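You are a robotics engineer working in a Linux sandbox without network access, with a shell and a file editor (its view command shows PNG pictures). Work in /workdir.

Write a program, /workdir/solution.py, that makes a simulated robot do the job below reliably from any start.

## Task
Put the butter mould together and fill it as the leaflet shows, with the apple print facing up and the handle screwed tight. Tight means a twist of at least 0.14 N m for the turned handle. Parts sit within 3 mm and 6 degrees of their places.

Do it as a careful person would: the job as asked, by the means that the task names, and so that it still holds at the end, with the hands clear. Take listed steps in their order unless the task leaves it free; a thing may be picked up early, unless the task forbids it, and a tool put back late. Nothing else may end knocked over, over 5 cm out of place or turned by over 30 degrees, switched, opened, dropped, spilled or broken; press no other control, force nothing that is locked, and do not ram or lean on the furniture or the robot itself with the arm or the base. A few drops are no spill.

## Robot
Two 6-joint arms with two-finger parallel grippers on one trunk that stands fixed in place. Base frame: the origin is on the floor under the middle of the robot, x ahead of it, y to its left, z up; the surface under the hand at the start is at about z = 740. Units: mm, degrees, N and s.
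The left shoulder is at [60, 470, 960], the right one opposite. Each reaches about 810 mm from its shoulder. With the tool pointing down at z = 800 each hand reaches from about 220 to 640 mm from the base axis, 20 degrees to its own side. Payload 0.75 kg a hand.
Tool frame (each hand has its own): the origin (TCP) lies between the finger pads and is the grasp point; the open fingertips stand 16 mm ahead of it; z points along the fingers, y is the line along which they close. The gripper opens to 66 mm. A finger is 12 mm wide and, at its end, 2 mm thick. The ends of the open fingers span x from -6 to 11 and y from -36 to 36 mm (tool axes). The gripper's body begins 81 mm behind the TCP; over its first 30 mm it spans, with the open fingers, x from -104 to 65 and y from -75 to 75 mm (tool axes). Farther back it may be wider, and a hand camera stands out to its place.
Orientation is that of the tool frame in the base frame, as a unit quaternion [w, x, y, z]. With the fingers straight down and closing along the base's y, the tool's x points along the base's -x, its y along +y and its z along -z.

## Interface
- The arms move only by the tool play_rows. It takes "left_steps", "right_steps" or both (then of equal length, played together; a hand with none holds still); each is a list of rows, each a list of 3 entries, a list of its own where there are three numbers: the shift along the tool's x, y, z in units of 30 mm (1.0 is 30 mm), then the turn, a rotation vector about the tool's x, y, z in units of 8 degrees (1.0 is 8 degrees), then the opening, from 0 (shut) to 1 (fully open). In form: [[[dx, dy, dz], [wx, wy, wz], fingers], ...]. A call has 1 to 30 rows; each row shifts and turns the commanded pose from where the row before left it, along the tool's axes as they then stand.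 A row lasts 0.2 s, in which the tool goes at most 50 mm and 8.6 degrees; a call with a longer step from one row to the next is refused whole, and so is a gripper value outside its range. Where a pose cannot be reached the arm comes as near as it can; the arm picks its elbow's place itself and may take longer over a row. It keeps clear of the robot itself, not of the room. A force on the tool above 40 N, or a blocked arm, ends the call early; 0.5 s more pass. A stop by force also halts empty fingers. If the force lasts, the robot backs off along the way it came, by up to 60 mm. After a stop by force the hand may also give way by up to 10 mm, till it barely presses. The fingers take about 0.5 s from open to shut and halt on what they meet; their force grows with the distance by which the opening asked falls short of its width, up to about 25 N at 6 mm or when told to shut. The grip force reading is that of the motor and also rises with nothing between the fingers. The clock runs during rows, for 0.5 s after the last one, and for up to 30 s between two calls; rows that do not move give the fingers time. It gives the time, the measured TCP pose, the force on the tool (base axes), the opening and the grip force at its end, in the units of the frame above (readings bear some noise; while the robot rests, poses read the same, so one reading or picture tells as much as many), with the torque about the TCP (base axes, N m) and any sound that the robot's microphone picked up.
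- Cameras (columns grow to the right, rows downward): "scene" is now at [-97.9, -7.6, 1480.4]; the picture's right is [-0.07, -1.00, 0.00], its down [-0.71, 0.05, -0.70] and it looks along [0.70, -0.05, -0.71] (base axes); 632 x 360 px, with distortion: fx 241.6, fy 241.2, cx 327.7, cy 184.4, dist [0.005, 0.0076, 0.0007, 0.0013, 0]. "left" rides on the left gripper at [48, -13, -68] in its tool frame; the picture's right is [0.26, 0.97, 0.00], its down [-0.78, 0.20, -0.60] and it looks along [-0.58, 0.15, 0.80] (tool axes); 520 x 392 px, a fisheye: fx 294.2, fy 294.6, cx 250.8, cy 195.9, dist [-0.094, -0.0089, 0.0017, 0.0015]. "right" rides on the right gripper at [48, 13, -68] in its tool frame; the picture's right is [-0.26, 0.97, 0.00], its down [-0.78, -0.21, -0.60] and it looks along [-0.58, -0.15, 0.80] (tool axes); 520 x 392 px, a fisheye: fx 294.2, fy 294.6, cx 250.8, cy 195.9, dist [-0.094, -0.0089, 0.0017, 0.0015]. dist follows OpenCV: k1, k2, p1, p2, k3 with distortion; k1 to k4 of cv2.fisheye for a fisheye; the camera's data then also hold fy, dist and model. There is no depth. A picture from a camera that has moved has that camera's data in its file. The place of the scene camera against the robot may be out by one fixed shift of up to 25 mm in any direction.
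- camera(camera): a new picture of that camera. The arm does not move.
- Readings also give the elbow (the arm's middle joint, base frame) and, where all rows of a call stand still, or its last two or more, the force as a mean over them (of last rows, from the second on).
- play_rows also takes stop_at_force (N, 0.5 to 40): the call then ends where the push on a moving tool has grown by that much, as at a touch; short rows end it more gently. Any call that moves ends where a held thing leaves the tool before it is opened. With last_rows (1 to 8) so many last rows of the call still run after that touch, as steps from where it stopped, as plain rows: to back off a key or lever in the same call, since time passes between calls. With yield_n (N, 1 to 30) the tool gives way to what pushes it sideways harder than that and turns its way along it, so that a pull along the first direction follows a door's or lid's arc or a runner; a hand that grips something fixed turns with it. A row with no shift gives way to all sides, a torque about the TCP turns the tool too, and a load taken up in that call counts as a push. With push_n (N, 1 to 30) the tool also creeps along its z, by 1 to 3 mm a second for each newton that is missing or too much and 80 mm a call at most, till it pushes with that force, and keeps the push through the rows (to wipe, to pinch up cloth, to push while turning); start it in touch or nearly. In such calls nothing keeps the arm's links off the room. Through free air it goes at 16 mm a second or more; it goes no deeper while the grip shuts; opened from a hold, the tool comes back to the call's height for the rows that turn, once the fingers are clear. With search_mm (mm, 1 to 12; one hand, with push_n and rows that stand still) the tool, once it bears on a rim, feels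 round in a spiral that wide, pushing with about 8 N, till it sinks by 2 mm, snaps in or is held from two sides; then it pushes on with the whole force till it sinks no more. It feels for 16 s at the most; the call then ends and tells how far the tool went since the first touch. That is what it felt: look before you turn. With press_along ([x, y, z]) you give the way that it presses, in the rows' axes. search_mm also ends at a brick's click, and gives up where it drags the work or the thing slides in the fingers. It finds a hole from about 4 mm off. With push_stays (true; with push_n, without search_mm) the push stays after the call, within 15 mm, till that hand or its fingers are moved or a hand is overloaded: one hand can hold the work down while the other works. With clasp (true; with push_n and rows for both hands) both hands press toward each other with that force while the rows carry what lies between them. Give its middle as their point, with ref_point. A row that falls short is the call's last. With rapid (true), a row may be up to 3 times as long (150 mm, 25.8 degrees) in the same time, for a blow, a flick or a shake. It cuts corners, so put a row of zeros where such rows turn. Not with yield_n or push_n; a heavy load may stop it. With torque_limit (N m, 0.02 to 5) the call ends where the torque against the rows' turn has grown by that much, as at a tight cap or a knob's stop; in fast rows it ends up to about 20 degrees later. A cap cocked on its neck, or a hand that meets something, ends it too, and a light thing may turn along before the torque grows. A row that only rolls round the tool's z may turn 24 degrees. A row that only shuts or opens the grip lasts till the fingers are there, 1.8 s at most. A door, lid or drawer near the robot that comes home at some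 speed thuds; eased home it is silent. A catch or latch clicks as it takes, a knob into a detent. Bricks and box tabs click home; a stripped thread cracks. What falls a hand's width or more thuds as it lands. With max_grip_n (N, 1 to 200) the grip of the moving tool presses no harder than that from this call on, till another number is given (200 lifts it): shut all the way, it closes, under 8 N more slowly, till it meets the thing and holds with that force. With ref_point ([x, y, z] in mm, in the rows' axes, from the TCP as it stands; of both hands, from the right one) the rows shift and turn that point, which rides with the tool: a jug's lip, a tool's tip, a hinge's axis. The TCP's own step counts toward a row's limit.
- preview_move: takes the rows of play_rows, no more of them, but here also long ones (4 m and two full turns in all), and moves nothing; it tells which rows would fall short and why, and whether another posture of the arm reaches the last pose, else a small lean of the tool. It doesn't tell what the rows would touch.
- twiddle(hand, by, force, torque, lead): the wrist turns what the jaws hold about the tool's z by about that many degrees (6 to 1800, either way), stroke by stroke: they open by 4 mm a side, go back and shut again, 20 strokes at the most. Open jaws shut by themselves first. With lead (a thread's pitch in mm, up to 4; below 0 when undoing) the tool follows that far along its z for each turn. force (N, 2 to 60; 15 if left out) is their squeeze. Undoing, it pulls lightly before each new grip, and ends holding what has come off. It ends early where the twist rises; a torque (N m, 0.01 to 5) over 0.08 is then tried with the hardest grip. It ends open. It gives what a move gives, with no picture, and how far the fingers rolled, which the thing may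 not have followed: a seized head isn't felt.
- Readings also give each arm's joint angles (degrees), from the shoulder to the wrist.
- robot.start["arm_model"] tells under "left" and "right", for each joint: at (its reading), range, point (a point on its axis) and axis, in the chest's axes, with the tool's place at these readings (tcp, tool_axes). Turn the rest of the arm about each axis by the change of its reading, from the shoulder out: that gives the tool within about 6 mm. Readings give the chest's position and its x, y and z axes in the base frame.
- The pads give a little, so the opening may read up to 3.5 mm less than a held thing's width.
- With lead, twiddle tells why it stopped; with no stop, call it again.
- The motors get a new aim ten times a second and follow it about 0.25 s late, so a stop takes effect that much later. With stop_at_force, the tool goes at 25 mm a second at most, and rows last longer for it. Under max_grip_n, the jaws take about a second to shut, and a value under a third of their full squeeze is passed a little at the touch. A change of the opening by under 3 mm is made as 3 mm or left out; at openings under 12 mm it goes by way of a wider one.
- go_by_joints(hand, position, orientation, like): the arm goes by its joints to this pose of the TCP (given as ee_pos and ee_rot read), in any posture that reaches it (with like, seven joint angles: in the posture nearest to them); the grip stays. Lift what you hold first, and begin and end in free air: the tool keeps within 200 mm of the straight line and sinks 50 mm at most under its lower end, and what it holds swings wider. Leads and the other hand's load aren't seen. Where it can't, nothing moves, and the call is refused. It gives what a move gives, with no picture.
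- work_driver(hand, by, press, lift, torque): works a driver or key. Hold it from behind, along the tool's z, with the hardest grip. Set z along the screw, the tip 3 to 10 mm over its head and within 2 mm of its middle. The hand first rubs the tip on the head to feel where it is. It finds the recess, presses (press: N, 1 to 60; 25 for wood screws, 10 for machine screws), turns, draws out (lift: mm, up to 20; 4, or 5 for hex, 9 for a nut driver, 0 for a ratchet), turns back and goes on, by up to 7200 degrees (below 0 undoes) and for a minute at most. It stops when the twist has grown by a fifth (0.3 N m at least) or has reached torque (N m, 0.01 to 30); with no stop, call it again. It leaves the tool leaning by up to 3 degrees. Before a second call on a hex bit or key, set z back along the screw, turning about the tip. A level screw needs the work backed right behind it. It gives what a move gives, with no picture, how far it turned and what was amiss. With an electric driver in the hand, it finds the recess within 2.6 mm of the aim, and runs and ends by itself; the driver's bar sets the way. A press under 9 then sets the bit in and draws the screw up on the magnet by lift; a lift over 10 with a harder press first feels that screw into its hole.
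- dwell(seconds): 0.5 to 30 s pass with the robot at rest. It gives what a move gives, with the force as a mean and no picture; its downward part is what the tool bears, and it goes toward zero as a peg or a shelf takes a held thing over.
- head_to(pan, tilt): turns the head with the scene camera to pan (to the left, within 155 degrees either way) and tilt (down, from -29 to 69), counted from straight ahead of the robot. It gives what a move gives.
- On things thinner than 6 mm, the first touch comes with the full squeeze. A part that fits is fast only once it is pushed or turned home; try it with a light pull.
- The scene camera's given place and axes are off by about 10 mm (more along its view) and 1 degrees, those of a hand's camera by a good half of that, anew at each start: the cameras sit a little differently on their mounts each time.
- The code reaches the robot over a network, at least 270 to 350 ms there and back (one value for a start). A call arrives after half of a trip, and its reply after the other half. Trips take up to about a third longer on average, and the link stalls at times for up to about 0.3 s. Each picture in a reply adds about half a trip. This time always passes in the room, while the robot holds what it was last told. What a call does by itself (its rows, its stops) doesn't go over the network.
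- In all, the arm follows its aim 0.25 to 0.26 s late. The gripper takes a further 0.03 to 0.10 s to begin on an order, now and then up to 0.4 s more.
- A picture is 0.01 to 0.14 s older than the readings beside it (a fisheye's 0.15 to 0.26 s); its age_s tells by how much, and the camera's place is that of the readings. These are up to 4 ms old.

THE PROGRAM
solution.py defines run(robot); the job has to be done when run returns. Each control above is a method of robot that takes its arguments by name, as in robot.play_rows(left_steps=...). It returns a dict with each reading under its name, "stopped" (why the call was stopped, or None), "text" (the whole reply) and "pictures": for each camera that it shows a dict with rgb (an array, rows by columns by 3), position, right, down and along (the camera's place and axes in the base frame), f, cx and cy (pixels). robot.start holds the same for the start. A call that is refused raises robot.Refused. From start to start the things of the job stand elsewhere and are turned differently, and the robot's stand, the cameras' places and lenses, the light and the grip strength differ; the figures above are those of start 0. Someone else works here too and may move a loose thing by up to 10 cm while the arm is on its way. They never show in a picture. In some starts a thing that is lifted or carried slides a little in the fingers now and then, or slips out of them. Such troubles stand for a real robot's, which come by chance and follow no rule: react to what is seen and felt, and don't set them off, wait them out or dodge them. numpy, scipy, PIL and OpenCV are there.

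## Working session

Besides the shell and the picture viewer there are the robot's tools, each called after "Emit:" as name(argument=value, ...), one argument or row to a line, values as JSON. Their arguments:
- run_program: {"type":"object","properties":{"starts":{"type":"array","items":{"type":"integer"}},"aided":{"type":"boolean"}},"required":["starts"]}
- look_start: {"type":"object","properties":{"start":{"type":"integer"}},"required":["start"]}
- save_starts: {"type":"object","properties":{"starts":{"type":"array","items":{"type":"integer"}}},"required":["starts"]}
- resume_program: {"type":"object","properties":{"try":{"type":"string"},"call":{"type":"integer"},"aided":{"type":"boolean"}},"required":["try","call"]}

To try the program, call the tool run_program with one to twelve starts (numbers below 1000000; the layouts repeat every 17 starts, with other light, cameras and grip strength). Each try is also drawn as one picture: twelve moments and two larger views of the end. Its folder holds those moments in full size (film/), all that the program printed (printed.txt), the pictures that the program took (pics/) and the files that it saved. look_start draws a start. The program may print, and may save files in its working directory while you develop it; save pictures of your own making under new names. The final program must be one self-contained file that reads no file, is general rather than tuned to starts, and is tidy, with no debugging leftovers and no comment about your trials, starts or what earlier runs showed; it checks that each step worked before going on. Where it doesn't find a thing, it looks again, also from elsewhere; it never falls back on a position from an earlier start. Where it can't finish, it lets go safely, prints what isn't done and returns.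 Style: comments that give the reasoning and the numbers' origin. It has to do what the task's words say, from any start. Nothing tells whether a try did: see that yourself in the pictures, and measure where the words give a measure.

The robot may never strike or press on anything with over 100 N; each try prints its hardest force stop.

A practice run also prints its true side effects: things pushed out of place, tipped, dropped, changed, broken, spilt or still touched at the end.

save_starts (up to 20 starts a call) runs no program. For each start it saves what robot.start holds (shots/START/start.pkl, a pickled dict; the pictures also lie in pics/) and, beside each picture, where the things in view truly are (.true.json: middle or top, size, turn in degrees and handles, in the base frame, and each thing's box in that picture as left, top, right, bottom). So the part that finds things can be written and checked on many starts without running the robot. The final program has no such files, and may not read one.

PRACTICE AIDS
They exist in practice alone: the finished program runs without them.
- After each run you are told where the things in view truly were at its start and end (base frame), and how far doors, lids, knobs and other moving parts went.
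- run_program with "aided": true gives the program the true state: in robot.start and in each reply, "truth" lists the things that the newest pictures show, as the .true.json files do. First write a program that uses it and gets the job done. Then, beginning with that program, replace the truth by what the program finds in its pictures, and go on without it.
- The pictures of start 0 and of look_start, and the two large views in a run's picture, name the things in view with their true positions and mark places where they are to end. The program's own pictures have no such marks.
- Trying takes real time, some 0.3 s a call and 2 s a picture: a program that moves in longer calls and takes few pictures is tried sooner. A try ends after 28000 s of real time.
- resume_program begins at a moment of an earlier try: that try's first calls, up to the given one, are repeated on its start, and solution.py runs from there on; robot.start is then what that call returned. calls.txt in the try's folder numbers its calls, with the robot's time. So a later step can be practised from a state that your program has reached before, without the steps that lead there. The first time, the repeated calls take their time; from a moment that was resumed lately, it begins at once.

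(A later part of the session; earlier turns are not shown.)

View /workdir/runs/048_start164/film.png

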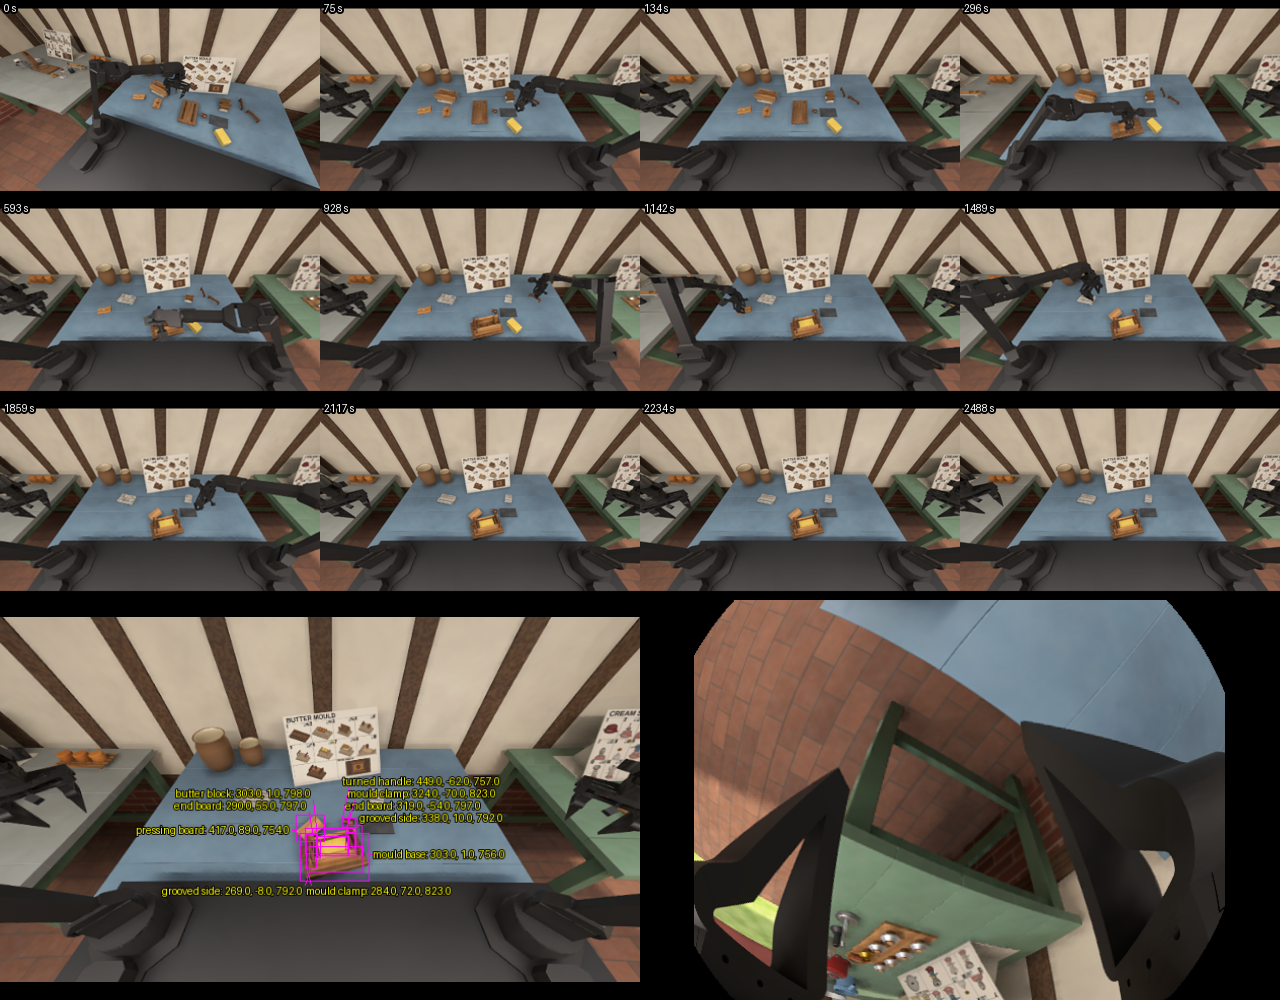

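```bash
cd /workdir && ls runs/048_start164/pics | tail -3; ls runs/048_start164/pics | wc -l; awk '$3>1080 || $2>1080' runs/048_start164/calls.txt | head -5 | cut -c1-200; sed -n 400,470p runs/048_start164/calls.txt | cut -c1-150
```

```text
865_right.png
867_scene.json
867_scene.png
614
1 1.4 s head_to
2 7.2 s play_rows
3 9.8 s play_rows
4 10.2 s camera
5 14.8 s play_rows
400 1287.0 s camera
401 1292.2 s play_rows
402 1292.6 s camera
403 1307.7 s play_rows
404 1313.6 s play_rows
405 1317.5 s play_rows
406 1319.3 s play_rows
407 1319.7 s camera
408 1324.1 s play_rows
409 1324.5 s camera
410 1331.5 s play_rows
411 1333.7 s play_rows
412 1334.2 s camera
413 1346.3 s play_rows
414 1346.6 s camera
415 1350.1 s play_rows
416 1350.4 s camera
417 1354.1 s play_rows
418 1354.4 s camera
419 1359.0 s play_rows
420 1359.4 s camera
421 1363.5 s play_rows
422 1363.9 s camera
423 1367.0 s play_rows
424 1367.3 s camera
425 1372.1 s play_rows
426 1372.5 s camera
427 1378.1 s play_rows
428 1382.2 s play_rows
429 1382.6 s camera
430 1386.0 s play_rows
431 1386.3 s camera
432 1389.8 s play_rows
433 1390.1 s camera
434 1395.1 s play_rows
435 1395.4 s camera
436 1399.5 s play_rows
437 1399.8 s camera
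438 1402.9 s play_rows
439 1403.2 s camera
440 1407.9 s play_rows
441 1408.3 s camera
442 1413.6 s play_rows
443 1413.9 s camera
444 1428.7 s play_rows
445 1434.5 s play_rows
446 1436.4 s play_rows
447 1436.8 s camera
448 1441.3 s play_rows
449 1441.6 s camera
450 1448.7 s play_rows
451 1451.0 s play_rows
452 1451.4 s camera
453 1463.5 s play_rows
454 1463.8 s camera
455 1467.4 s play_rows
456 1467.8 s camera
457 1471.5 s play_rows
458 1471.8 s camera
459 1476.4 s play_rows
460 1476.8 s camera
461 1481.0 s play_rows
462 1481.2 s camera
463 1484.2 s play_rows
464 1484.6 s camera
465 1489.4 s play_rows
466 1489.7 s camera
467 1495.4 s play_rows
468 1499.6 s play_rows
469 1499.8 s camera
470 1503.4 s play_rows
```

```bash
cd /workdir && cat src/i_steps.py
```

```text
# ------------------------------------------------------------------- the job

EASY = 3.2  # a transfer that costs less than this is made at once


class Job(Hands):
    """Decides what to do next from what is on the table now, so that it can go on after any mishap."""

    def __init__(self, robot):
        super().__init__(robot)
        self.site, self.tight, self.strokes, self.rightings = None, False, 0, 0

    def sparing_rack(self, body, grips):
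        """The grips that leave the rack in which a board stands within 22 degrees of how it stood at first."""
        rack = body.root()
        turned = unstep(inv(self.home(rack)) @ rack.pose())[5]
        return [g for g in grips if "rack" not in rack.kind or not g.skew or abs(turned + g.skew) < 22]

    def off_site(self, body, poses):
        """The poses at which a body leaves room round the mould, where it stands or is to stand."""
        with supposing(self.base, self.base.pose() if self.site is None else self.site):
            return poses[gaps(body, poses, [self.base]) > 60]

    def spots(self, body, worth):
        """Free places on the table for a body, and what each costs; worth(poses) is the cost of going on from there."""
        level = np.array([flat(x, y, yaw) for x in range(260, 580, 30) for y in range(-450, 451, 30)
                          for yaw in range(0, 360, 30)])
        found = []
        for poses in (level @ T for T in stances(body)):
            poses = self.off_site(body, poses[norm(poses[:, :3] - body.pose()[:3], axis=1) @ [40, 40, 40, 1] > 35])
            room = gaps(body, poses, self.world.bodies, self.world.free)
            poses, room = poses[room > 30], room[room > 30]
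            cost = worth(poses) + norm(poses[:, :3, 3] - body.middle(), axis=1) / 300
            cost += (poses[:, 2, 2] < 0.97) * ramp(room, 150, 30)  # to turn it upright, the hand comes in low
            best = np.argsort(cost)[:300]
            found.append((poses[best], cost[best]))
        return [np.concatenate(column) for column in zip(*found)]

    def slides(self, root):
        """Poses to which a thing can be slid without meeting others. A rack has to end within 50 mm and
        30 degrees of its home; 40 and 24 leave room for errors."""
        start, rack = root.pose(), "rack" in root.kind
        origin = self.home(root) if rack else start
        middle = apply(origin, root.shape.middle)
        poses = np.array([shift(*middle) @ turn(z=way) @ shift(far) @ turn(z=spin - way) @ shift(*-middle) @ origin
                          for far in ((10, 25, 40) if rack else (25, 50, 80, 120)) for way in range(0, 360, 30)
                          for spin in ((0, -12, 12, -24, 24) if rack else (0, -20, 20, -40, 40))])
        if self.site is not None and root is not self.base and not rack:
            poses = self.off_site(root, poses)
        ways = np.array([between(start, T, 4) for T in poses]).reshape(-1, 4, 4)
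        room = gaps(root, np.vstack([[start], ways]), self.world.bodies, self.world.free)
        return poses[room[1:].reshape(-1, 4).min(1) >= np.clip(room[0], CELL - 1, 10)]

    def bring_nearer(self, body, grips, goals, rise, direct):
        """Carries or slides a part to where it is easier to take, if that beats the direct cost.
        Returns whether it did."""
        def worth(poses):
            # Where it is still out of reach, nearer is better.
            far = np.min([norm(poses[:, :3, 3] - shoulder, axis=1) for shoulder in SHOULDER.values()], 0)
            onward = onward_cost(self.arms, grips, poses, goals, rise)
            if (poses[:, 2, 2] < 0.97).any():
                upright = np.array([flat(400, y, yaw) for y in (-250, 250) for yaw in range(0, 360, 60)])
                righting = 3 + onward_cost(self.arms, TURNING_GRIPS[body.kind], poses, upright)
                onward = np.where(poses[:, 2, 2] > 0.97, onward, righting)
            return 1 + np.minimum(onward, 15 + np.maximum(far - 500, 0) / 8)

        def gainful(poses):
            # A move that gains nothing in reach is a last resort, for a part that is hemmed in or in the way.
            cost, stuck = worth(poses), direct == np.inf and now <= 16 and self.world.handled[body.kind] < 6
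            return cost + np.where(cost < min(direct, now - 0.7), 0, 3 if stuck else np.inf)

        root, options = body.root(), []
        if "rack" in root.kind:  # the slide may use up the turn that the rack is allowed
            grips = [g for g in grips if not g.skew]
        now = worth(body.upright()[None])[0]
        if root is body or root is self.base:
            spots, cost = self.spots(body, gainful)
            holds = MOVING_GRIPS[body.kind] + (TURNING_GRIPS[body.kind] if body.tumbled() else [])
            options.append((best_transfer(self.world, body, holds, spots, cost), self.carry, body, spots))
        if root is body or "rack" in root.kind:
            slides = self.slides(root) @ inv(root.pose())
            cost = gainful(slides @ body.upright()) + (2 if root is body and root is not self.base else 0)
            for member in root.group()[root is not body:]:
                poses = slides @ member.upright()
                transfer = best_transfer(self.world, member, SLIDING_GRIPS[member.kind], poses, cost)
                options.append((transfer, self.slide, member, poses))
        (cost, arm, grip, k), act, member, poses = min(options, key=lambda option: option[0][0])
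        note("nearer", body.kind, direct, cost, act.__name__, arm and (arm.side, unstep(inv(member.pose()) @ poses[k]), grip.skew))
        if cost >= 1.3 * direct:
            return False
        act(arm, member, grip, poses[k])
        return True

    def prepare_site(self):
        """Gets the base to where both arms work well on it, with room round it. Returns whether anything was to do."""
        base = self.base
        if self.site is not None:
            there = norm((base.pose() - self.site)[:3, 3]) < 12 and abs(base.pose()[:3, 0] @ self.site[:3, 0]) > 0.99
            if there and gaps(base, base.pose()[None], self.world.bodies)[0] > 8:
                return False
        sites = np.array([base.pose()] + [flat(x, y, yaw) for x in range(300, 400, 20) for y in range(-60, 61, 20)
                                          for yaw in range(0, 180, 15)])
        cost = 1.5 * (np.arange(len(sites)) > 0)
        for kind, fit in FITS.items():
            grips = [g for g in (SCREWING_GRIPS if kind == "handle" else GRIPS[kind]) if g.cost < 1]
            after, price = np.array([g.after for g in grips]), np.array([g.cost for g in grips])
            arms = {self.nearest_arm(b.middle()) for b in self.bodies(kind)}
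            for arm, seat in itertools.product(arms, self.seats(kind)[::2]):
                reach = reach_cost(arm, sites[:, None] @ seat @ after, fit.entry + 25)
                cost += (price + reach).min(1) / (2 * len(arms))
        # The print board goes on first; the other parts have to be picked up beside the standing walls.
        movable = [b for b in self.world.bodies if b.kind in FITS and b.parent is None]
        near = np.array([gaps(base, sites, [b]) < (12 if b.kind == "print" else 35) for b in movable])
        fixed = gaps(base, sites, [b for b in self.world.bodies if b not in movable], self.world.free) < 10
        fixed[0] = False
        k = np.argmin(cost + 1.5 * near.sum(0) + 1000 * fixed)
        self.site = sites[k]
        note("site", k, unstep(sites[k])[[0, 1, 5]], cost[k], [b.kind for b, n in zip(movable, near[:, k]) if n])
        for body in itertools.compress(movable, near[:, k]):
            grips = SCREWING_GRIPS if body.kind == "handle" else GRIPS[body.kind]
            if self.bring_nearer(body, grips, self.site @ self.seats(body.kind), FITS[body.kind].entry + 25, np.inf):
                return True
            raise Trouble(f"the {body.kind} cannot be cleared away")
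        if k == 0:
            return False
        goals = np.array([self.site, self.site @ turn(z=180)])
        cost, arm, grip, k = best_transfer(self.world, base, GRIPS["base"], goals)
        if cost > 4 and self.bring_nearer(base, GRIPS["base"], goals, APPROACH, cost):
            return True
        if not arm:
            raise Trouble("the base is out of reach")
        self.carry(arm, base, grip, goals[k])
        return True

    def deliver(self, kind):
        """Fits one more part of a kind, or does what has to come first."""
        fit, numbers = FITS[kind], self.open_seats(kind)
        grips, rise = SCREWING_GRIPS if kind == "handle" else GRIPS[kind], fit.entry + 25 - fit.drop
        goals = self.base.pose() @ self.seats(kind)[numbers] @ shift(z=fit.drop)
        plans = [(best_transfer(self.world, b, self.sparing_rack(b, grips), goals, 0, rise), b)
                 for b in self.bodies(kind) if self.seat_of(b) is None]
        # The harder board comes first, while the other one can still serve to slide their rack by.
        for (cost, arm, grip, k), body in sorted(plans, key=lambda plan: -plan[0][0]):
            note("plan", kind, cost, arm and (arm.side, unstep(grip.after), grip.skew))
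            if cost > EASY and self.bring_nearer(body, grips, goals, rise, cost):
                return
            if arm:
                self.pick(arm, body, grip)
                return self.fit(arm, numbers[k])
        for _, body in plans:  # something else may have been taken for it
            self.forget(body)
        self.survey()
        raise Trouble(f"the {kind} is out of reach")

    def right_side(self, side):
        """Stands a leaning side upright. An end that has missed its groove pushes the other side over each
        time; so at the third time in a row, the end that is farthest off is taken out again."""
        self.rightings += 1
        if self.rightings < 3 or not self.fitted("end"):
            return self.straighten(side)
        self.rightings, seats = 0, self.base.pose() @ self.seats("end")
        end = max(self.fitted("end"), key=lambda b: min(norm(unstep(inv(seat) @ b.pose())) for seat in seats))
        note("REFIT", unstep(end.local))
        if not self.bring_nearer(end, GRIPS["end"], seats, APPROACH, np.inf):
            raise Trouble("an end that has missed its groove cannot be taken out")

    def advance(self):
        """Does the next thing that is to be done. Returns False when nothing is left."""
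        if len(self.base.group()) == 1 and self.prepare_site():
            return True
        self.site = None
        leaning_sides = [b for b in self.fitted("side") if b.lean]
        due = [kind for kind in FITS if self.open_seats(kind)]
        if leaning_sides and not self.fitted("clamp"):
            self.right_side(leaning_sides[0])
        elif due:
            self.tight, self.strokes, self.rightings = False, 0, 0
            self.deliver(due[0])
        elif not self.tight:
            self.strokes += 1
            if self.strokes > 8:
                raise Trouble("the handle does not get tight")
            self.tight = self.screw(self.bodies("handle")[0])
        else:
            return not self.inspect()
        return True

    def inspect(self):
        """Looks the finished mould over from three sides. Returns whether all parts are in their seats."""
        arm = min(self.arms, key=lambda arm: arm.parked)
        self.take_stock(list(self.views_of(arm, self.base.middle() + [0, 0, 50], (230, 230, 230))))
        note("inspect", [(b.kind, unstep(b.local).round(1).tolist()[:3]) for b in self.base.group()[1:]])
        if self.missing():
            raise Trouble("gone from the mould: " + ", ".join(self.missing()))
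        return not any(self.open_seats(kind) for kind in FITS)

    def free_hand(self):
        """Stands what the working hand still holds on a free spot, or lets go of what it is on."""
        arm = min(self.arms, key=lambda arm: arm.parked)
        body = arm.held
        if body and arm.width > arm.grip.width - 5:
            grip = inv(body.local)
            spots, cost = self.spots(body, lambda poses: reach_cost(arm, poses @ grip, APPROACH, arm.grip.bend))
            cost += [3 * crowding(self.world, goal @ grip, arm.width + 11, [body]) for goal in spots]
            if np.isfinite(cost).any():
                arm.rise(np.clip(TABLE + 125 - body.pose()[2, 3], 0, 90))
                return self.set_down(arm, spots[cost.argmin()])
        if body:
            self.forget(body)
        self.withdraw(arm)

    def recover(self):
        """After a mishap: frees the hand, then looks where things are now."""
        arm = min(self.arms, key=lambda arm: arm.parked)
        place, held = np.r_[arm.pose()[:2, 3], TABLE + 20], arm.held
        place[2] += 50 * any(norm((b.middle() - place)[:2]) < 90 for b in self.fitted("side"))
        self.free_hand()
        arm.opening = 66.0
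        looks = list(self.views_of(arm, place, (300, 260, 260)))
        if held and held not in self.world.bodies:
            # A fallen part is looked for first, lest what it covers be taken for gone.
            with self.world.reviewing():
                found = self.search(held.kind, [picture for picture, _ in looks], place)
            point, distance = (self.world.bodies[-1].middle(), 230) if found else (place, 380)
            looks = list(self.views_of(arm, point, [distance] * 3))
        self.take_stock(looks, near=place)
        if self.missing():
            self.survey()

    def work(self):
        """Does the job, going on after mishaps; a dozen of them, or a part that cannot be found, end it."""
        self.survey(self.calibrate())
        mishaps, upset = 0, False
        for _ in range(70):
            try:
                if upset:
                    self.recover()
                upset = False
                checkpoint(self)
                if not self.advance():
                    return
            except (Trouble, self.robot.Refused) as trouble:
                note("TROUBLE", trouble)
                mishaps, upset = mishaps + 1, True
                if mishaps == 12 or str(trouble).startswith("not to be found"):
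                    raise
        raise Trouble("too many steps")

    def undone(self):
        if not self.bodies("base"):
            return ["all of it"]
        lacking = [f"the {kind} is not in place" for kind in FITS if self.open_seats(kind)]
        return lacking if self.tight else lacking + ["the handle is not tight"]


def run(robot):
    job = Job(robot)
    try:
        job.work()
        print("The mould is put together and filled, and its handle is tight.")
    except (Trouble, robot.Refused) as trouble:
        print(f"Stopped: {trouble}. Not done: {'; '.join(job.undone())}.")
        with contextlib.suppress(Trouble, robot.Refused):
            job.free_hand()
    for arm in job.arms:
        with contextlib.suppress(Trouble, robot.Refused):
            job.park(arm)
```

```bash
cd /workdir && sed -n 1,330p src/h_job.py
```

```text
# ----------------------------------------------------------- seeing the table

def hand_pose(x, y, z, azimuth=0.0, lean=0.0):
    return shift(x, y, z) @ turn(z=azimuth) @ turn(y=-lean) @ DOWN


# Views (x, y, z, azimuth, lean) that cover the left half of the table from different sides.
SURVEY = np.array([(330, 380, 980, 0, 0), (290, 130, 980, 0, 0), (330, 200, 960, -50, 10), (490, 160, 970, 0, 0),
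                   (480, 330, 960, -70, 0), (530, 400, 970, -10, 0), (400, 200, 970, 70, 0)])
PARKED = (260, 640, 1000, 40, 0)

# The leaflet's steps. Each kind's seats on the base: their places along it and their height; how far above
# its seat a part first meets others; and about how far above it the fingers let go. They do not fit between
# the walls and the butter or the pressing board, and an end held further down would lever the sides over.
# The handle's seat is where its thread begins.
Fit = collections.namedtuple("Fit", "places height entry drop")
FITS = {
    "print": Fit([0], 24, 9, 0),
    "side": Fit([0], 14.3, 22, 0),
    "end": Fit([-56.9, 56.9], 24.7, 66, 16),
    "clamp": Fit([-74.35, 74.35], 66.5, 24, 0),
    "butter": Fit([0], 36, 54, 30),
    "press": Fit([0], 80, 10.5, 8),
    "handle": Fit([0], 100, 10.5, 0),
}
SHUT_IN_BY = {"print": "side", "side": "clamp", "end": "clamp", "butter": "press", "press": "handle"}
RIM = 90.5  # height of the walls


class Bench:
    """Both arms, and what they know of the table. One arm works at a time; the other one is parked."""

    def __init__(self, robot):
        self.robot, self.world = robot, World()
        self.arms = [Arm(self.world, robot, side) for side in ("left", "right")]
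        self.mould = guises("base", 1)[0]  # what to look for when the base is lost
        self.homes = {}  # for each kind of thing, its pose when it was first touched

    @property
    def base(self):
        return self.bodies("base")[0]

    def bodies(self, kind):
        return [b for b in self.world.bodies if b.kind == kind]

    def fitted(self, kind):
        return [b for b in self.bodies(kind) if b.parent in self.bodies("base")]

    def home(self, rack):
        """Where a rack stood before it was touched. Found anew, it may be known the other way round."""
        home = self.homes.get(rack.kind, rack.pose())
        return home if home[:3, 0] @ rack.pose()[:3, 0] > 0 else home @ turn(z=180)

    def missing(self):
        return [kind for kind, count in COUNTS.items() if len(self.bodies(kind)) < count]

    def seats(self, kind):
        """The poses that a kind of part may take, in the base's axes: for each place both ways round."""
        fit, sides = FITS[kind], sorted(self.fitted("side"), key=lambda b: b.local[1, 3])
        if kind == "side":
            return np.array([turn(z=a) @ shift(y=-35.8, z=fit.height) for a in (0, 0, 180, 180)])
        seats = [shift(x, 0, fit.height) for x in fit.places]
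        if kind == "handle":
            seats = [b.local @ shift(z=fit.height - FITS["press"].height) for b in self.fitted("press")] or seats
        elif len(sides) == 2 and kind != "print":
            # The sides have a millimetre of play, and their grooves and notches with them.
            near, far = (b.local @ shift(z=0 if b.lean else 70) for b in sides)
            pairs = [(apply(near, (x, 0, 0)), apply(far, (-x, 0, 0))) for x in fit.places]
            seats = [shift(*(a + b)[:2] / 2, fit.height) @ turn(z=(heading(b - a) - 90) * (len(pairs) > 1))
                     for a, b in pairs]
        return np.array([seat @ turn(z=a) for seat in seats for a in (0, 180)])

    def seat_of(self, body):
        """The number of the place that the body is seated in, or None. The fits themselves bound it sideways."""
        slack = {"side": [5, 5, 2.8, 12, 5, 6], "handle": [5, 5, 7, 8, 8, 360]}.get(body.kind, [5, 5, 2.8, 5, 5, 6])
        for k, seat in enumerate(self.seats(body.kind) if body.parent is self.base else ()):
            off = unstep(inv(seat) @ body.local)
            off[2] = max(off[2], -off[2] - 6)  # nothing can lie under its seat; that is the picture's error
            if (off * np.where(np.arange(6) == 2, 1, np.sign(off)) < slack).all():
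                return k // 2

    def open_seats(self, kind):
        filled = [self.seat_of(body) for body in self.bodies(kind)]
        return [k for k in range(2 * COUNTS[kind]) if k // 2 not in filled]

    def nearest_arm(self, point):
        return self.arms[int(point[1] < 0)]

    def mirrored(self, arm, x, y, z, azimuth, lean):
        """The joints for a pose given for the left arm."""
        k = np.sign(SHOULDER[arm.side][1])
        return within_reach(arm, hand_pose(x, k * y, z, k * azimuth, lean), 0)

    def park(self, arm):
        if not arm.parked:
            arm.travel(self.mirrored(arm, *PARKED))
            arm.parked = True

    def go(self, arm, q):
        self.park(arm.other)
        arm.parked = False
        arm.travel(q)

    def leans(self, body):
        """The leans that a body may have; a clamp keeps the sides upright."""
        holder = getattr(body.parent, "kind", None)
        return (0,) if holder == "base" and (body.kind != "side" or self.fitted("clamp")) else LEANS.get(holder, (0,))

    def locate(self, picture, body, plays=(0, 3, 10), enough=0.75):
        """Matches a body, allowing for a lean, for a nudge to it or to what it stands in, and for an arm that
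        reads worse than usual. Returns how well it fitted."""
        def suppose(guess):
            play, lean = guess
            picture.arm.tool.loosen(min(play, 3) * np.array([1, 1, 1, 0.15, 0.15, 0.15]))
            body.root().loosen(play * ON_TABLE * [1, 1, 1, 1, 1, 0.7], axes=pose(None, body.root().middle()))
            if body.parent:
                body.loosen(min(play, 2) * np.array([0.5, 0.5, 0.3, 1.5, 1.5, 0.5]))
            elif body.kind == "handle":  # lying, it can tip by 11 degrees from its knob onto its foot
                body.loosen([0, 0, 0, 0, min(2 * play, 7), 0], axes=body.pose() @ shift(-16.7, 0, 22.4))
            if len(leans) > 1:
                loose = np.array([0.1, 0.2, 0, 0.7, 0, 0.1] if body.kind == "side" else [0.2, 0.1, 0, 0, 0.7, 0.1])
                body.loosen(loose * (1 if lean == body.lean or body.parent.kind == "base" else 3))
            body.set_lean(lean)

        leans = self.leans(body)
        guesses = {(play, lean): 0.05 * (k + (lean != body.lean)) for k, play in enumerate(plays) for lean in leans}
        share = self.world.follow(picture, body, suppose, guesses, enough)
        # The fit may have undone the guess.
        body.lean = max(leans, key=lambda lean: (body.pose() @ inv(body.tilt(lean)))[2, 2])
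        return share

    def observe(self, picture, skip=()):
        """Corrects all that a picture shows. Returns how well each body fitted (None: not in view)."""
        near = [b for b in self.world.bodies if b not in skip and (b.kind == "base" or len(self.leans(b)) > 1)]
        # Slid along its length, the base still shows its long edges in their places, but fits under 0.68.
        seen = {b: self.locate(picture, b, enough=0.68) if b.kind == "base" else self.locate(picture, b, [0], 0.85)
                for b in near if self.world.in_view(picture, b)}
        return {**seen, **self.world.observe(picture, [*skip, *seen])}

    def look(self, arm):
        picture = arm.picture()
        return picture, self.observe(picture)

    def views_of(self, arm, point, distances):
        """Looks at a point from straight ahead, from the left and from the right."""
        for distance, swing in zip(distances, (0, 60, -60)):
            self.go(arm, viewpoint(arm, point, distance, swing))
            yield self.look(arm)

    def scene_picture(self):
        for arm in self.arms:
            self.park(arm)
        data = self.robot.camera(camera="scene")["pictures"]["scene"]
        if self.world.scene_camera is None:
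            U, _, V = np.linalg.svd(np.c_[data["right"], data["down"], data["along"]])
            stated = pose(U @ V, data["position"])
            self.world.scene_camera = Frame(self.world, None, stated, [15, 15, 18, 0.8, 0.8, 0.8])
        picture = Picture(data, white_balance(data["rgb"]))
        self.world.mask_robot(picture)
        return picture

    def calibrate(self):
        """Each hand camera learns its place from its fingers' outlines, and each arm its offsets from the base,
        which is large and easy to find. Returns the pictures of the base."""
        self.arms[0].call("head_to", pan=0, tilt=48)
        hints = [T[0][:3, 3] for T in proposals(self.world, [self.scene_picture()], self.mould, True, 3)]
        # Failing those, the hand looks at the table's middle, its left and its right.
        hints += [np.array([x, y, TABLE]) for x, y in ((450, 0), (400, 220), (400, -220))]
        pictures = []
        for arm in self.arms:
            self.go(arm, self.mirrored(arm, *SURVEY[0]))
            for width in (30, 66):
                arm.set_opening(width)
                picture, fingers = arm.picture(mask=False), Fingers(arm.width)
                self.world.match(picture, arm.tool, lambda T: Sighting(picture, fingers, T))
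            while not self.bodies("base"):
                if not hints:
                    raise Trouble("the base is not to be found")
                self.go(arm, viewpoint(arm, hints[0], 340))
                find(self.world, [arm.picture()], self.mould, hints.pop(0))
            pictures += [picture for picture, _ in self.views_of(arm, self.base.middle(), (340, 260, 260))]
        return pictures

    def take_stock(self, looks, pictures=(), near=None):
        """Forgets the things that the looks did not show in their places, and searches the pictures for what lacks."""
        world, tally, lacking = self.world, collections.Counter(), self.missing()
        pictures = [*pictures, *(picture for picture, _ in looks)]
        for _, seen in looks:
            for body, share in seen.items():
                if share is not None and (near is None or norm(body.middle() - near) < 200):
                    # In the mould wood shows poorly on wood, so there one sighting outweighs several misses.
                    tally[body] += -1 if not share else 3 if body.parent and body.parent.kind == "base" else 1
        for body in sorted(world.bodies, key=lambda b: b.parent is not None):
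            members = body.group()[1:] or [body] if "rack" in body.kind else body.group()
            # A part in the mould may be hidden by those that come after it, or by one that fell on it.
            shut_in = any(tally[b] > 0 for b in self.fitted(SHUT_IN_BY.get(body.kind)))
            hidden = body in self.fitted(body.kind) and (lacking or shut_in)
            if body in world.bodies and not hidden and sum(tally[b] for b in members) < (-1 if body.parent else 0):
                note("LOST", body.kind)
                self.forget(body.root() if "rack" in body.root().kind else body)  # a rack is found best with its boards
        with world.reviewing():
            map_table(world, pictures)
            for kind in COUNTS:
                while len(self.bodies(kind)) < COUNTS[kind] and self.search(kind, pictures, near):
                    pass
            if not self.bodies("slate"):
                find(world, pictures, guises("slate", 1)[0], near)
            map_table(world, pictures)

    def forget(self, body):
        if body.kind == "base":
            self.mould = [(b.kind, inv(body.pose()) @ b.pose()) for b in body.group()]
        elif body.kind in FITS:
            self.world.lost[body.kind] = body.pose()
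        self.world.bodies = [b for b in self.world.bodies if not b.rides_on(body)]

    def search(self, kind, pictures, near):
        """Looks for a part in its rack, on the table and in the mould. Returns whether it was found."""
        world = self.world
        if kind == "base" or not self.bodies("base"):
            return kind == "base" and find(world, pictures, self.mould, near)
        rack, slots = RACK_SLOTS.get(kind, (None, ()))
        due = all(not self.open_seats(earlier) for earlier in list(FITS)[:list(FITS).index(kind)])
        groups = guises(kind, 0 if self.bodies(rack) else COUNTS[kind] - len(self.bodies(kind)))
        seats = self.seats(kind)[self.open_seats(kind)[::2]] if due and world.handled[kind] else ()
        found = (any(find_in(world, pictures, kind, holder, T, lean)
                     for holder in self.bodies(rack) for lean in LEANS[rack] for T in slots)
                 or any(find(world, pictures, group, near) for group in groups)
                 or any(find_in(world, pictures, kind, self.base, T) for T in seats))
        body = world.bodies[-1]
        if found and body.parent is None and body.kind in world.lost:  # it may have fallen into its seat
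            body.attach(self.base)
            if self.seat_of(body) is None:
                body.attach(None)
        return found

    def survey(self, pictures=()):
        """Looks over the whole table, and again from shifted places as long as something lacks."""
        for offset in ((0, 0, 0, 0, 0), (-40, 50, -30, 25, 10), (30, -40, -40, -25, 15)):
            looks = []
            for arm in sorted(self.arms, key=lambda arm: arm.parked):
                for view in SURVEY + offset:
                    self.go(arm, self.mirrored(arm, *view))
                    looks.append(self.look(arm))
            scene = self.scene_picture()
            for base in self.bodies("base"):
                self.world.see(scene, base)
            self.take_stock(looks, [scene, *pictures])
            if not self.missing():
                return
            pictures = []
        raise Trouble("not to be found: " + ", ".join(self.missing()))


# ---------------------------------------------------------------- single acts

class Hands(Bench):
    """Picking up, setting down, sliding, fitting and screwing.
    Each act raises Trouble unless it is seen or felt to work."""

    def confirm(self, arm, body):
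        """Takes a picture, which has to show the body about where it is expected."""
        picture = arm.picture()
        was = inv(arm.pose()) @ body.pose()  #D
        share = self.locate(picture, body)
        note("confirm", body.kind, share, unstep(inv(was) @ inv(arm.pose()) @ body.pose()))
        self.observe(picture, [body])
        if not share:
            raise Trouble(f"the {body.kind} is not where it was")

    def check_hold(self, arm):
        """Measures how the part sits in the fingers, between which it may have slid or swung."""
        def suppose(slid):
            arm.held.local = shift(slid or 0) @ arm.held.local
            sigma = [0.7, 0.1, 0.7, 0.2, 0.9, 0.2] if slid is None else [2.5, 0.1, 6, 0.2, 4, 0.2]
            arm.held.loosen(sigma, axes=arm.pose())

        def doubt():
            # A part slides out of the fingers; only a push takes it deeper, and by a few millimetres.
            return max(-(arm.held.local @ inv(was))[2, 3] - 3, 0) / 50

        was = arm.held.local
        if arm.width < arm.grip.width - 5:
            raise Trouble(f"the {arm.held.kind} has slipped out")
        # Few edges tell a board's place along its length, so each stretch of it is searched by itself.
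        picture, guesses = arm.picture(), {None: 0, **{slid: 0.03 + abs(slid) / 600 for slid in range(-12, 13, 4)}}
        share = self.world.follow(picture, arm.held, suppose, guesses, 0.93, doubt)
        note("hold", share, unstep(inv(arm.held.local @ arm.grip.after)))
        if not share:
            raise Trouble(f"the {arm.held.kind} is not seen in the hand")
        return picture

    def reach_for(self, arm, body, grip):
        """Brings the open fingers down round a part, steering by the hand's camera."""
        def above(height):
            T = body.upright() @ grip.before
            up = unit([0, 0, 1] - T[2, 1] * T[:3, 1])  # along the pads, should the part lie tilted
            return shift(*height * up) @ T

        def miss():
            return (arm.pose() - above(0))[:3, 3]

        top = apply(body.pose(), body.shape.points)[:, 2].max() - apply(above(0), (3.5, 0, 16))[2]
        arm.opening = grip.gape(body)
        self.go(arm, arm.joints_for(above(max(APPROACH, top + 15))))
        if body.kind == "handle" and body.parent is None:
            body.loosen([3, 3, 0, 0, 0, 3], axes=pose(None, body.middle()))  # it rolls
        self.confirm(arm, body)
        hover, landed = top + 9, np.clip(grip.depth - 3, 5, 12)
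        for _ in range(4):
            if reach_cost(arm, above(0)) > 5:
                raise Trouble(f"the {body.kind} has moved out of reach")
            arm.opening = grip.gape(body)
            arm.settle(above(hover))
            self.confirm(arm, body)
            if norm((arm.pose() - above(hover))[:2, 3]) > 4.5 or arm.opening < grip.gape(body):
                continue  # it has moved or tipped
            arm.line(above(0), 3)
            # A hand that stays high may have landed on the part, and correcting would only press on it.
            # If the next picture shows the part in its place again, it is the arm that lags.
            if miss()[2] < landed and norm(miss() * [1, 1, 0.5]) > 1.5:
                arm.settle(above(0), 1.5, 3)
            note("at grip", unstep(inv(above(0)) @ arm.pose()))
            if miss()[2] < 3.5 and norm(miss()) < 6:
                return
            landed = 12
        self.world.balked.append(above(0)[:3, 3])
        raise Trouble(f"the fingers do not get down to the {body.kind}")

    def ease_shut(self, arm, body, grip):
```

```bash
cd /workdir && sed -n 331,560p src/h_job.py
```

```text
        """Narrows the fingers step by step, so that they turn a board square and upright without flinging it."""
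        for width in np.arange(grip.width + 1, arm.opening - 3, 4)[::-1]:
            with contextlib.suppress(Trouble):  # as the board turns off a finger, the robot may take it for dropped
                arm.set_opening(width)
        body.set_lean(0)

    def shut_on(self, arm, body, grip):
        self.homes.setdefault(body.root().kind, body.root().pose())
        if grip.skew or body.lean:
            self.ease_shut(arm, body, grip)
        arm.set_opening(0, max_grip_n=5.5 if body.kind == "butter" else 200)  # butter dents from 7 N on
        note("gripped", arm.width, arm.reply[arm.side + "_gripper_force"])
        if not -4 < arm.width - grip.width < 3:
            raise Trouble(f"the {body.kind} is not square between the fingers")

    def pick(self, arm, body, grip):
        self.reach_for(arm, body, grip)
        self.shut_on(arm, body, grip)
        # The pads square the part up and centre it; along them it stays where it was. Its rack turns with it.
        support, was = body.root(), body.pose()
        body.attach(arm.tool)
        body.local = step(unstep(body.local @ grip.before) * [1, 0, 1, 0, 1, 0]) @ inv(grip.after)
        body.loosen(np.array([1.0, 0.5, 1.0, 1.0, 1.5, 1.0]) * (2 if grip.skew else 1), [1, 0, 1, 0, 1, 0], arm.pose())
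        arm.held, arm.grip = body, grip
        self.world.handled[body.kind] += 1
        if support is not body:
            support.set_pose(was @ turn(z=0.9 * grip.skew) @ inv(was) @ support.pose())
            support.loosen((1.5 + abs(grip.skew) / 4) * ON_TABLE)
        height = max(FITS[body.kind].entry + 8, 30) if support is self.base and support is not body else 30
        arm.settle(shift(z=height) @ arm.pose(), 3.0, 4)  # the base's weight alone pulls the arm down by 25 mm
        self.check_hold(arm)

    def withdraw(self, arm):
        """Opens the fingers a little and takes them straight up."""
        held, arm.held = arm.width, None
        if arm.opening < held + 5:
            arm.set_opening(held + 11)
            if arm.width < arm.opening - 4:
                # The fingers press on walls from within and would lift them: they go up barely open.
                note("WEDGED", held, arm.width)
                arm.set_opening(held + 1.5)
        arm.rise(APPROACH)

    def set_down(self, arm, goal):
        """Stands the held part on the table."""
        def above(height):
            return shift(z=height) @ goal @ inv(body.local)

        body = arm.held
        self.go(arm, arm.joints_for(above(25)))
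        with contextlib.suppress(Trouble):  # seen or not, it has to be put down
            self.check_hold(arm)
        arm.settle(above(8), 2.0)
        arm.line(above(-3), 2)
        if body.pose()[2, 3] > goal[2, 3] + 2:
            arm.line(above(-7), 2)
        note("set down", unstep(inv(goal) @ body.pose()))
        body.attach(None)
        body.set_pose(shift(*(body.pose() - goal)[:2, 3]) @ goal)
        body.loosen(2.5 * ON_TABLE, [1, 1, 0, 0, 0, 1], pose(None, body.middle()))
        self.withdraw(arm)
        self.confirm(arm, body)

    def carry(self, arm, body, grip, goal):
        self.pick(arm, body, grip)
        self.set_down(arm, goal)

    def slide(self, arm, body, grip, goal):
        """Slides a thing, and the rack that it may stand in, along the table."""
        self.reach_for(arm, body, grip)
        if grip.width:
            self.shut_on(arm, body, grip)
        # Shut fingers are sent down by the print board's thickness: that presses them on it, but not on the table.
        start, end = (shift(z=0 if grip.width else -12) @ T for T in (arm.pose(), goal @ grip.after))
        arm.line(start)
        arm.line(end, 3, start)
        root = body.root()
        root.set_pose(goal @ inv(body.pose()) @ root.pose())
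        root.loosen(4 * ON_TABLE, axes=pose(None, root.middle()))
        if "rack" in root.kind:  # the board may have slipped along its slot and left the rack behind
            body.attach(None)
            root.loosen([9, 0, 0, 0, 0, 0])
            body.attach(root)
        self.withdraw(arm)
        self.confirm(arm, body)

    def check_mould(self, arm):
        """Measures the held part and the mould under it in one picture."""
        def shares():
            seen = self.observe(picture, [arm.held])
            note("mould", [(b.kind, round(float(seen[b]), 2)) for b in self.base.group() if seen.get(b) is not None])
            return {body: seen[body] > 0 for body in self.base.group() if seen.get(body) is not None}

        picture = self.check_hold(arm)
        found = shares()
        if 2 * sum(found.values()) < len(found):
            any(self.locate(picture, body) for body in found)
            found = shares()
            if 3 * sum(found.values()) < len(found):
                raise Trouble("the mould is not as it was")

    def shaken(self):
        """After a push the mould may have slid a little, and its parts within their play."""
        self.base.loosen(0.7 * ON_TABLE)
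        for part in self.base.group()[1:]:
            part.loosen([0.3, 0.3, 0.05, 0.3, 0.1, 0.1])

    def lower_into(self, arm, seat):
        """Lowers the held part into its seat (a function that gives its pose), or as near as the fingers can go."""
        def above(height, aside=0.0):
            return shift(z=height) @ seat() @ shift(aside) @ inv(body.local)

        def miss():
            return unstep(inv(seat()) @ body.pose())

        body, entry, aside = arm.held, FITS[arm.held.kind].entry, 0.0
        self.go(arm, arm.joints_for(above(entry + 25)))
        for next_aside in (0, 1.2, -1.2, 0):
            self.check_mould(arm)
            note("wait", miss())
            for height, within in [(entry + 11, 1.2)] + [(entry + 5, 0.9)] * 3:
                arm.settle(above(height, aside), within)
                self.check_mould(arm)
                note("hover", miss())
                if within < 1 and (np.abs(miss() - [aside, 0, height, 0, 0, 0]) < [1.5, 1.5, 3.5, 3, 2, 2]).all():
                    break
            tips = apply(inv(self.base.pose()) @ above(0), np.array(Fingers(arm.width).corners)[:, 0])[..., 2].min()
            drop = max(RIM + 2.5 - tips, 0) if body.kind in ("butter", "press") else FITS[body.kind].drop
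            # An end that just misses the grooves spreads the sides; swayed along them, it lets them fall back onto it.
            sways = [0, 1.3, -1.3] if body.kind == "end" else []
            # The shake leaves the hand within 3 mm of its command, at full stretch 6; more means the part is on a rim.
            lag = 4.5 + 3 * arm.stretch(arm.q)
            while height > drop and miss()[2] < height + lag:
                height = max(height - (9 if sways or height > entry else 12), drop - 1)
                sway = sways.pop(0) if sways else aside * (height > entry - 10 or body.kind == "side")
                arm.line(above(height, sway), 2)
                note("down", height, miss(), np.array(arm.reply[arm.side + "_force"]))
            if 2.5 < miss()[2] - drop < lag - 1:
                arm.line(above(2 * drop - 1 - miss()[2]), 2)
                note("lag", miss())
            if miss()[2] > 4.5 and body.kind in ("print", "side"):
                arm.feel_in(8, 4)  # only the base is firm enough to be felt over
            self.shaken()
            self.check_mould(arm)
            note("end", miss())
            # The walls leave the butter 3 mm of play each way, so they do not centre it.
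            for _ in range(4 * (body.kind == "butter")):
                if miss()[2] < entry - 3 and norm(miss()[:2]) > 0.9:
                    arm.settle(above(drop), 0.9, 3)
                    self.check_mould(arm)
                    note("centred", miss())
            if miss()[2] < drop + 3.8 and (np.abs(miss()[:2]) < 5).all():
                return
            note("AGAIN", body.kind, miss())
            # A side that has tipped came down with one end on the slot's rim: it has to go toward the other.
            aside = aside + 1.8 * np.sign(miss()[4]) if body.kind == "side" and abs(miss()[4]) > 1.5 else next_aside
            arm.rise(max(entry + 15 - miss()[2], 10))
        raise Trouble(f"the {body.kind} does not go in")

    def fit(self, arm, number):
        """Puts the held part into the seat of that number."""
        def seat():
            return self.base.pose() @ self.seats(body.kind)[number]

        body = arm.held
        self.lower_into(arm, seat)
        # Let go, the part settles somewhere between where it was held and its seat.
        resting = seat() @ step(unstep(inv(seat()) @ body.pose()) * [0.5, 0.5, 0, 0, 0, 0.5])
        body.attach(self.base)
        body.set_pose(resting)
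        body.loosen(np.zeros(6), 0)
        self.withdraw(arm)
        picture = arm.picture()
        self.observe(picture, [body])
        sigma, plays = np.array([0.7, 0.7, 1, 0.8, 0.8, 0.7]), {1.2: 0, 4: 0.08, 9: 0.16}
        share = self.world.follow(picture, body, lambda play: body.loosen(play * sigma), plays, 0.75)
        note("seated", body.kind, share, unstep(inv(seat()) @ body.pose()), [b.lean for b in self.fitted("side")])
        if not share or self.seat_of(body) is None:
            raise Trouble(f"the {body.kind} is not seen in its seat")
        # It lies on its seat, which is known better than a picture from above can tell.
        body.set_pose(seat() @ step(unstep(inv(seat()) @ body.pose()) * [1, 1, 0.3, 0.3, 0.3, 1]))
        body.loosen([0, 0, 0.2, 0.2, 0.2, 0], [1, 1, 0.3, 0.3, 0.3, 1])

    def straighten(self, side):
        """Stands a leaning side upright by narrowing the fingers round its top."""
        _, arm, grip, _ = best_transfer(self.world, side, pinches(76, 20, 0, 12, (0, -20, 20)), side.upright())
        note("STRAIGHTEN", arm and arm.side)
        if not arm:
            raise Trouble("a leaning side is out of reach")
        self.reach_for(arm, side, grip)
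        self.ease_shut(arm, side, grip)
        self.shaken()
        self.withdraw(arm)
        self.look(arm)

    def screw(self, handle):
        """Turns the handle on by one stroke of the wrist. Returns whether it is tight.

        The thread takes three turns. The twist reads up to 0.1 N m of friction, so 0.3 leaves a margin over the
        0.14 asked for. A weak grip slips before that; a twist that stays over 0.24 then still holds 0.14.
        """
        def cost(arm, grip):
            T = handle.pose() @ grip.before
            return reach_cost(arm, T @ turn(z=150)) + abs(arm.joints_for(T)[5] + 150) / 10 + 0.5 * arm.parked

        arm, grip = min(itertools.product(self.arms, SCREWING_GRIPS), key=lambda option: cost(*option))
        self.reach_for(arm, handle, grip)
        self.shut_on(arm, handle, grip)
        tight, start = False, arm.q[5]
        while not tight and arm.q[5] < 145 and arm.roll(160 - arm.q[5], 8, torque_limit=0.1):
            twists = []
            while len(twists) < 8 and max(twists, default=0) < 0.3 and arm.q[5] < 168:
                arm.roll(2, 1)
                twists.append(arm.twist())
            note("twist", arm.q[5], np.array(twists) * 100)
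            tight = len(twists) > 1 and np.mean(twists[-2:]) > 0.24
        # The thread's pitch is 1.5 mm.
        handle.local = handle.local @ shift(z=-1.5 * (arm.q[5] - start) / 360)
        handle.loosen([0.5, 0.5, 0.5, 0.5, 0.5, 0])
        self.shaken()
        self.withdraw(arm)
        self.confirm(arm, handle)
        note("stroke", arm.side, start, tight, unstep(inv(self.seats("handle")[0]) @ handle.local))
        return tight
```

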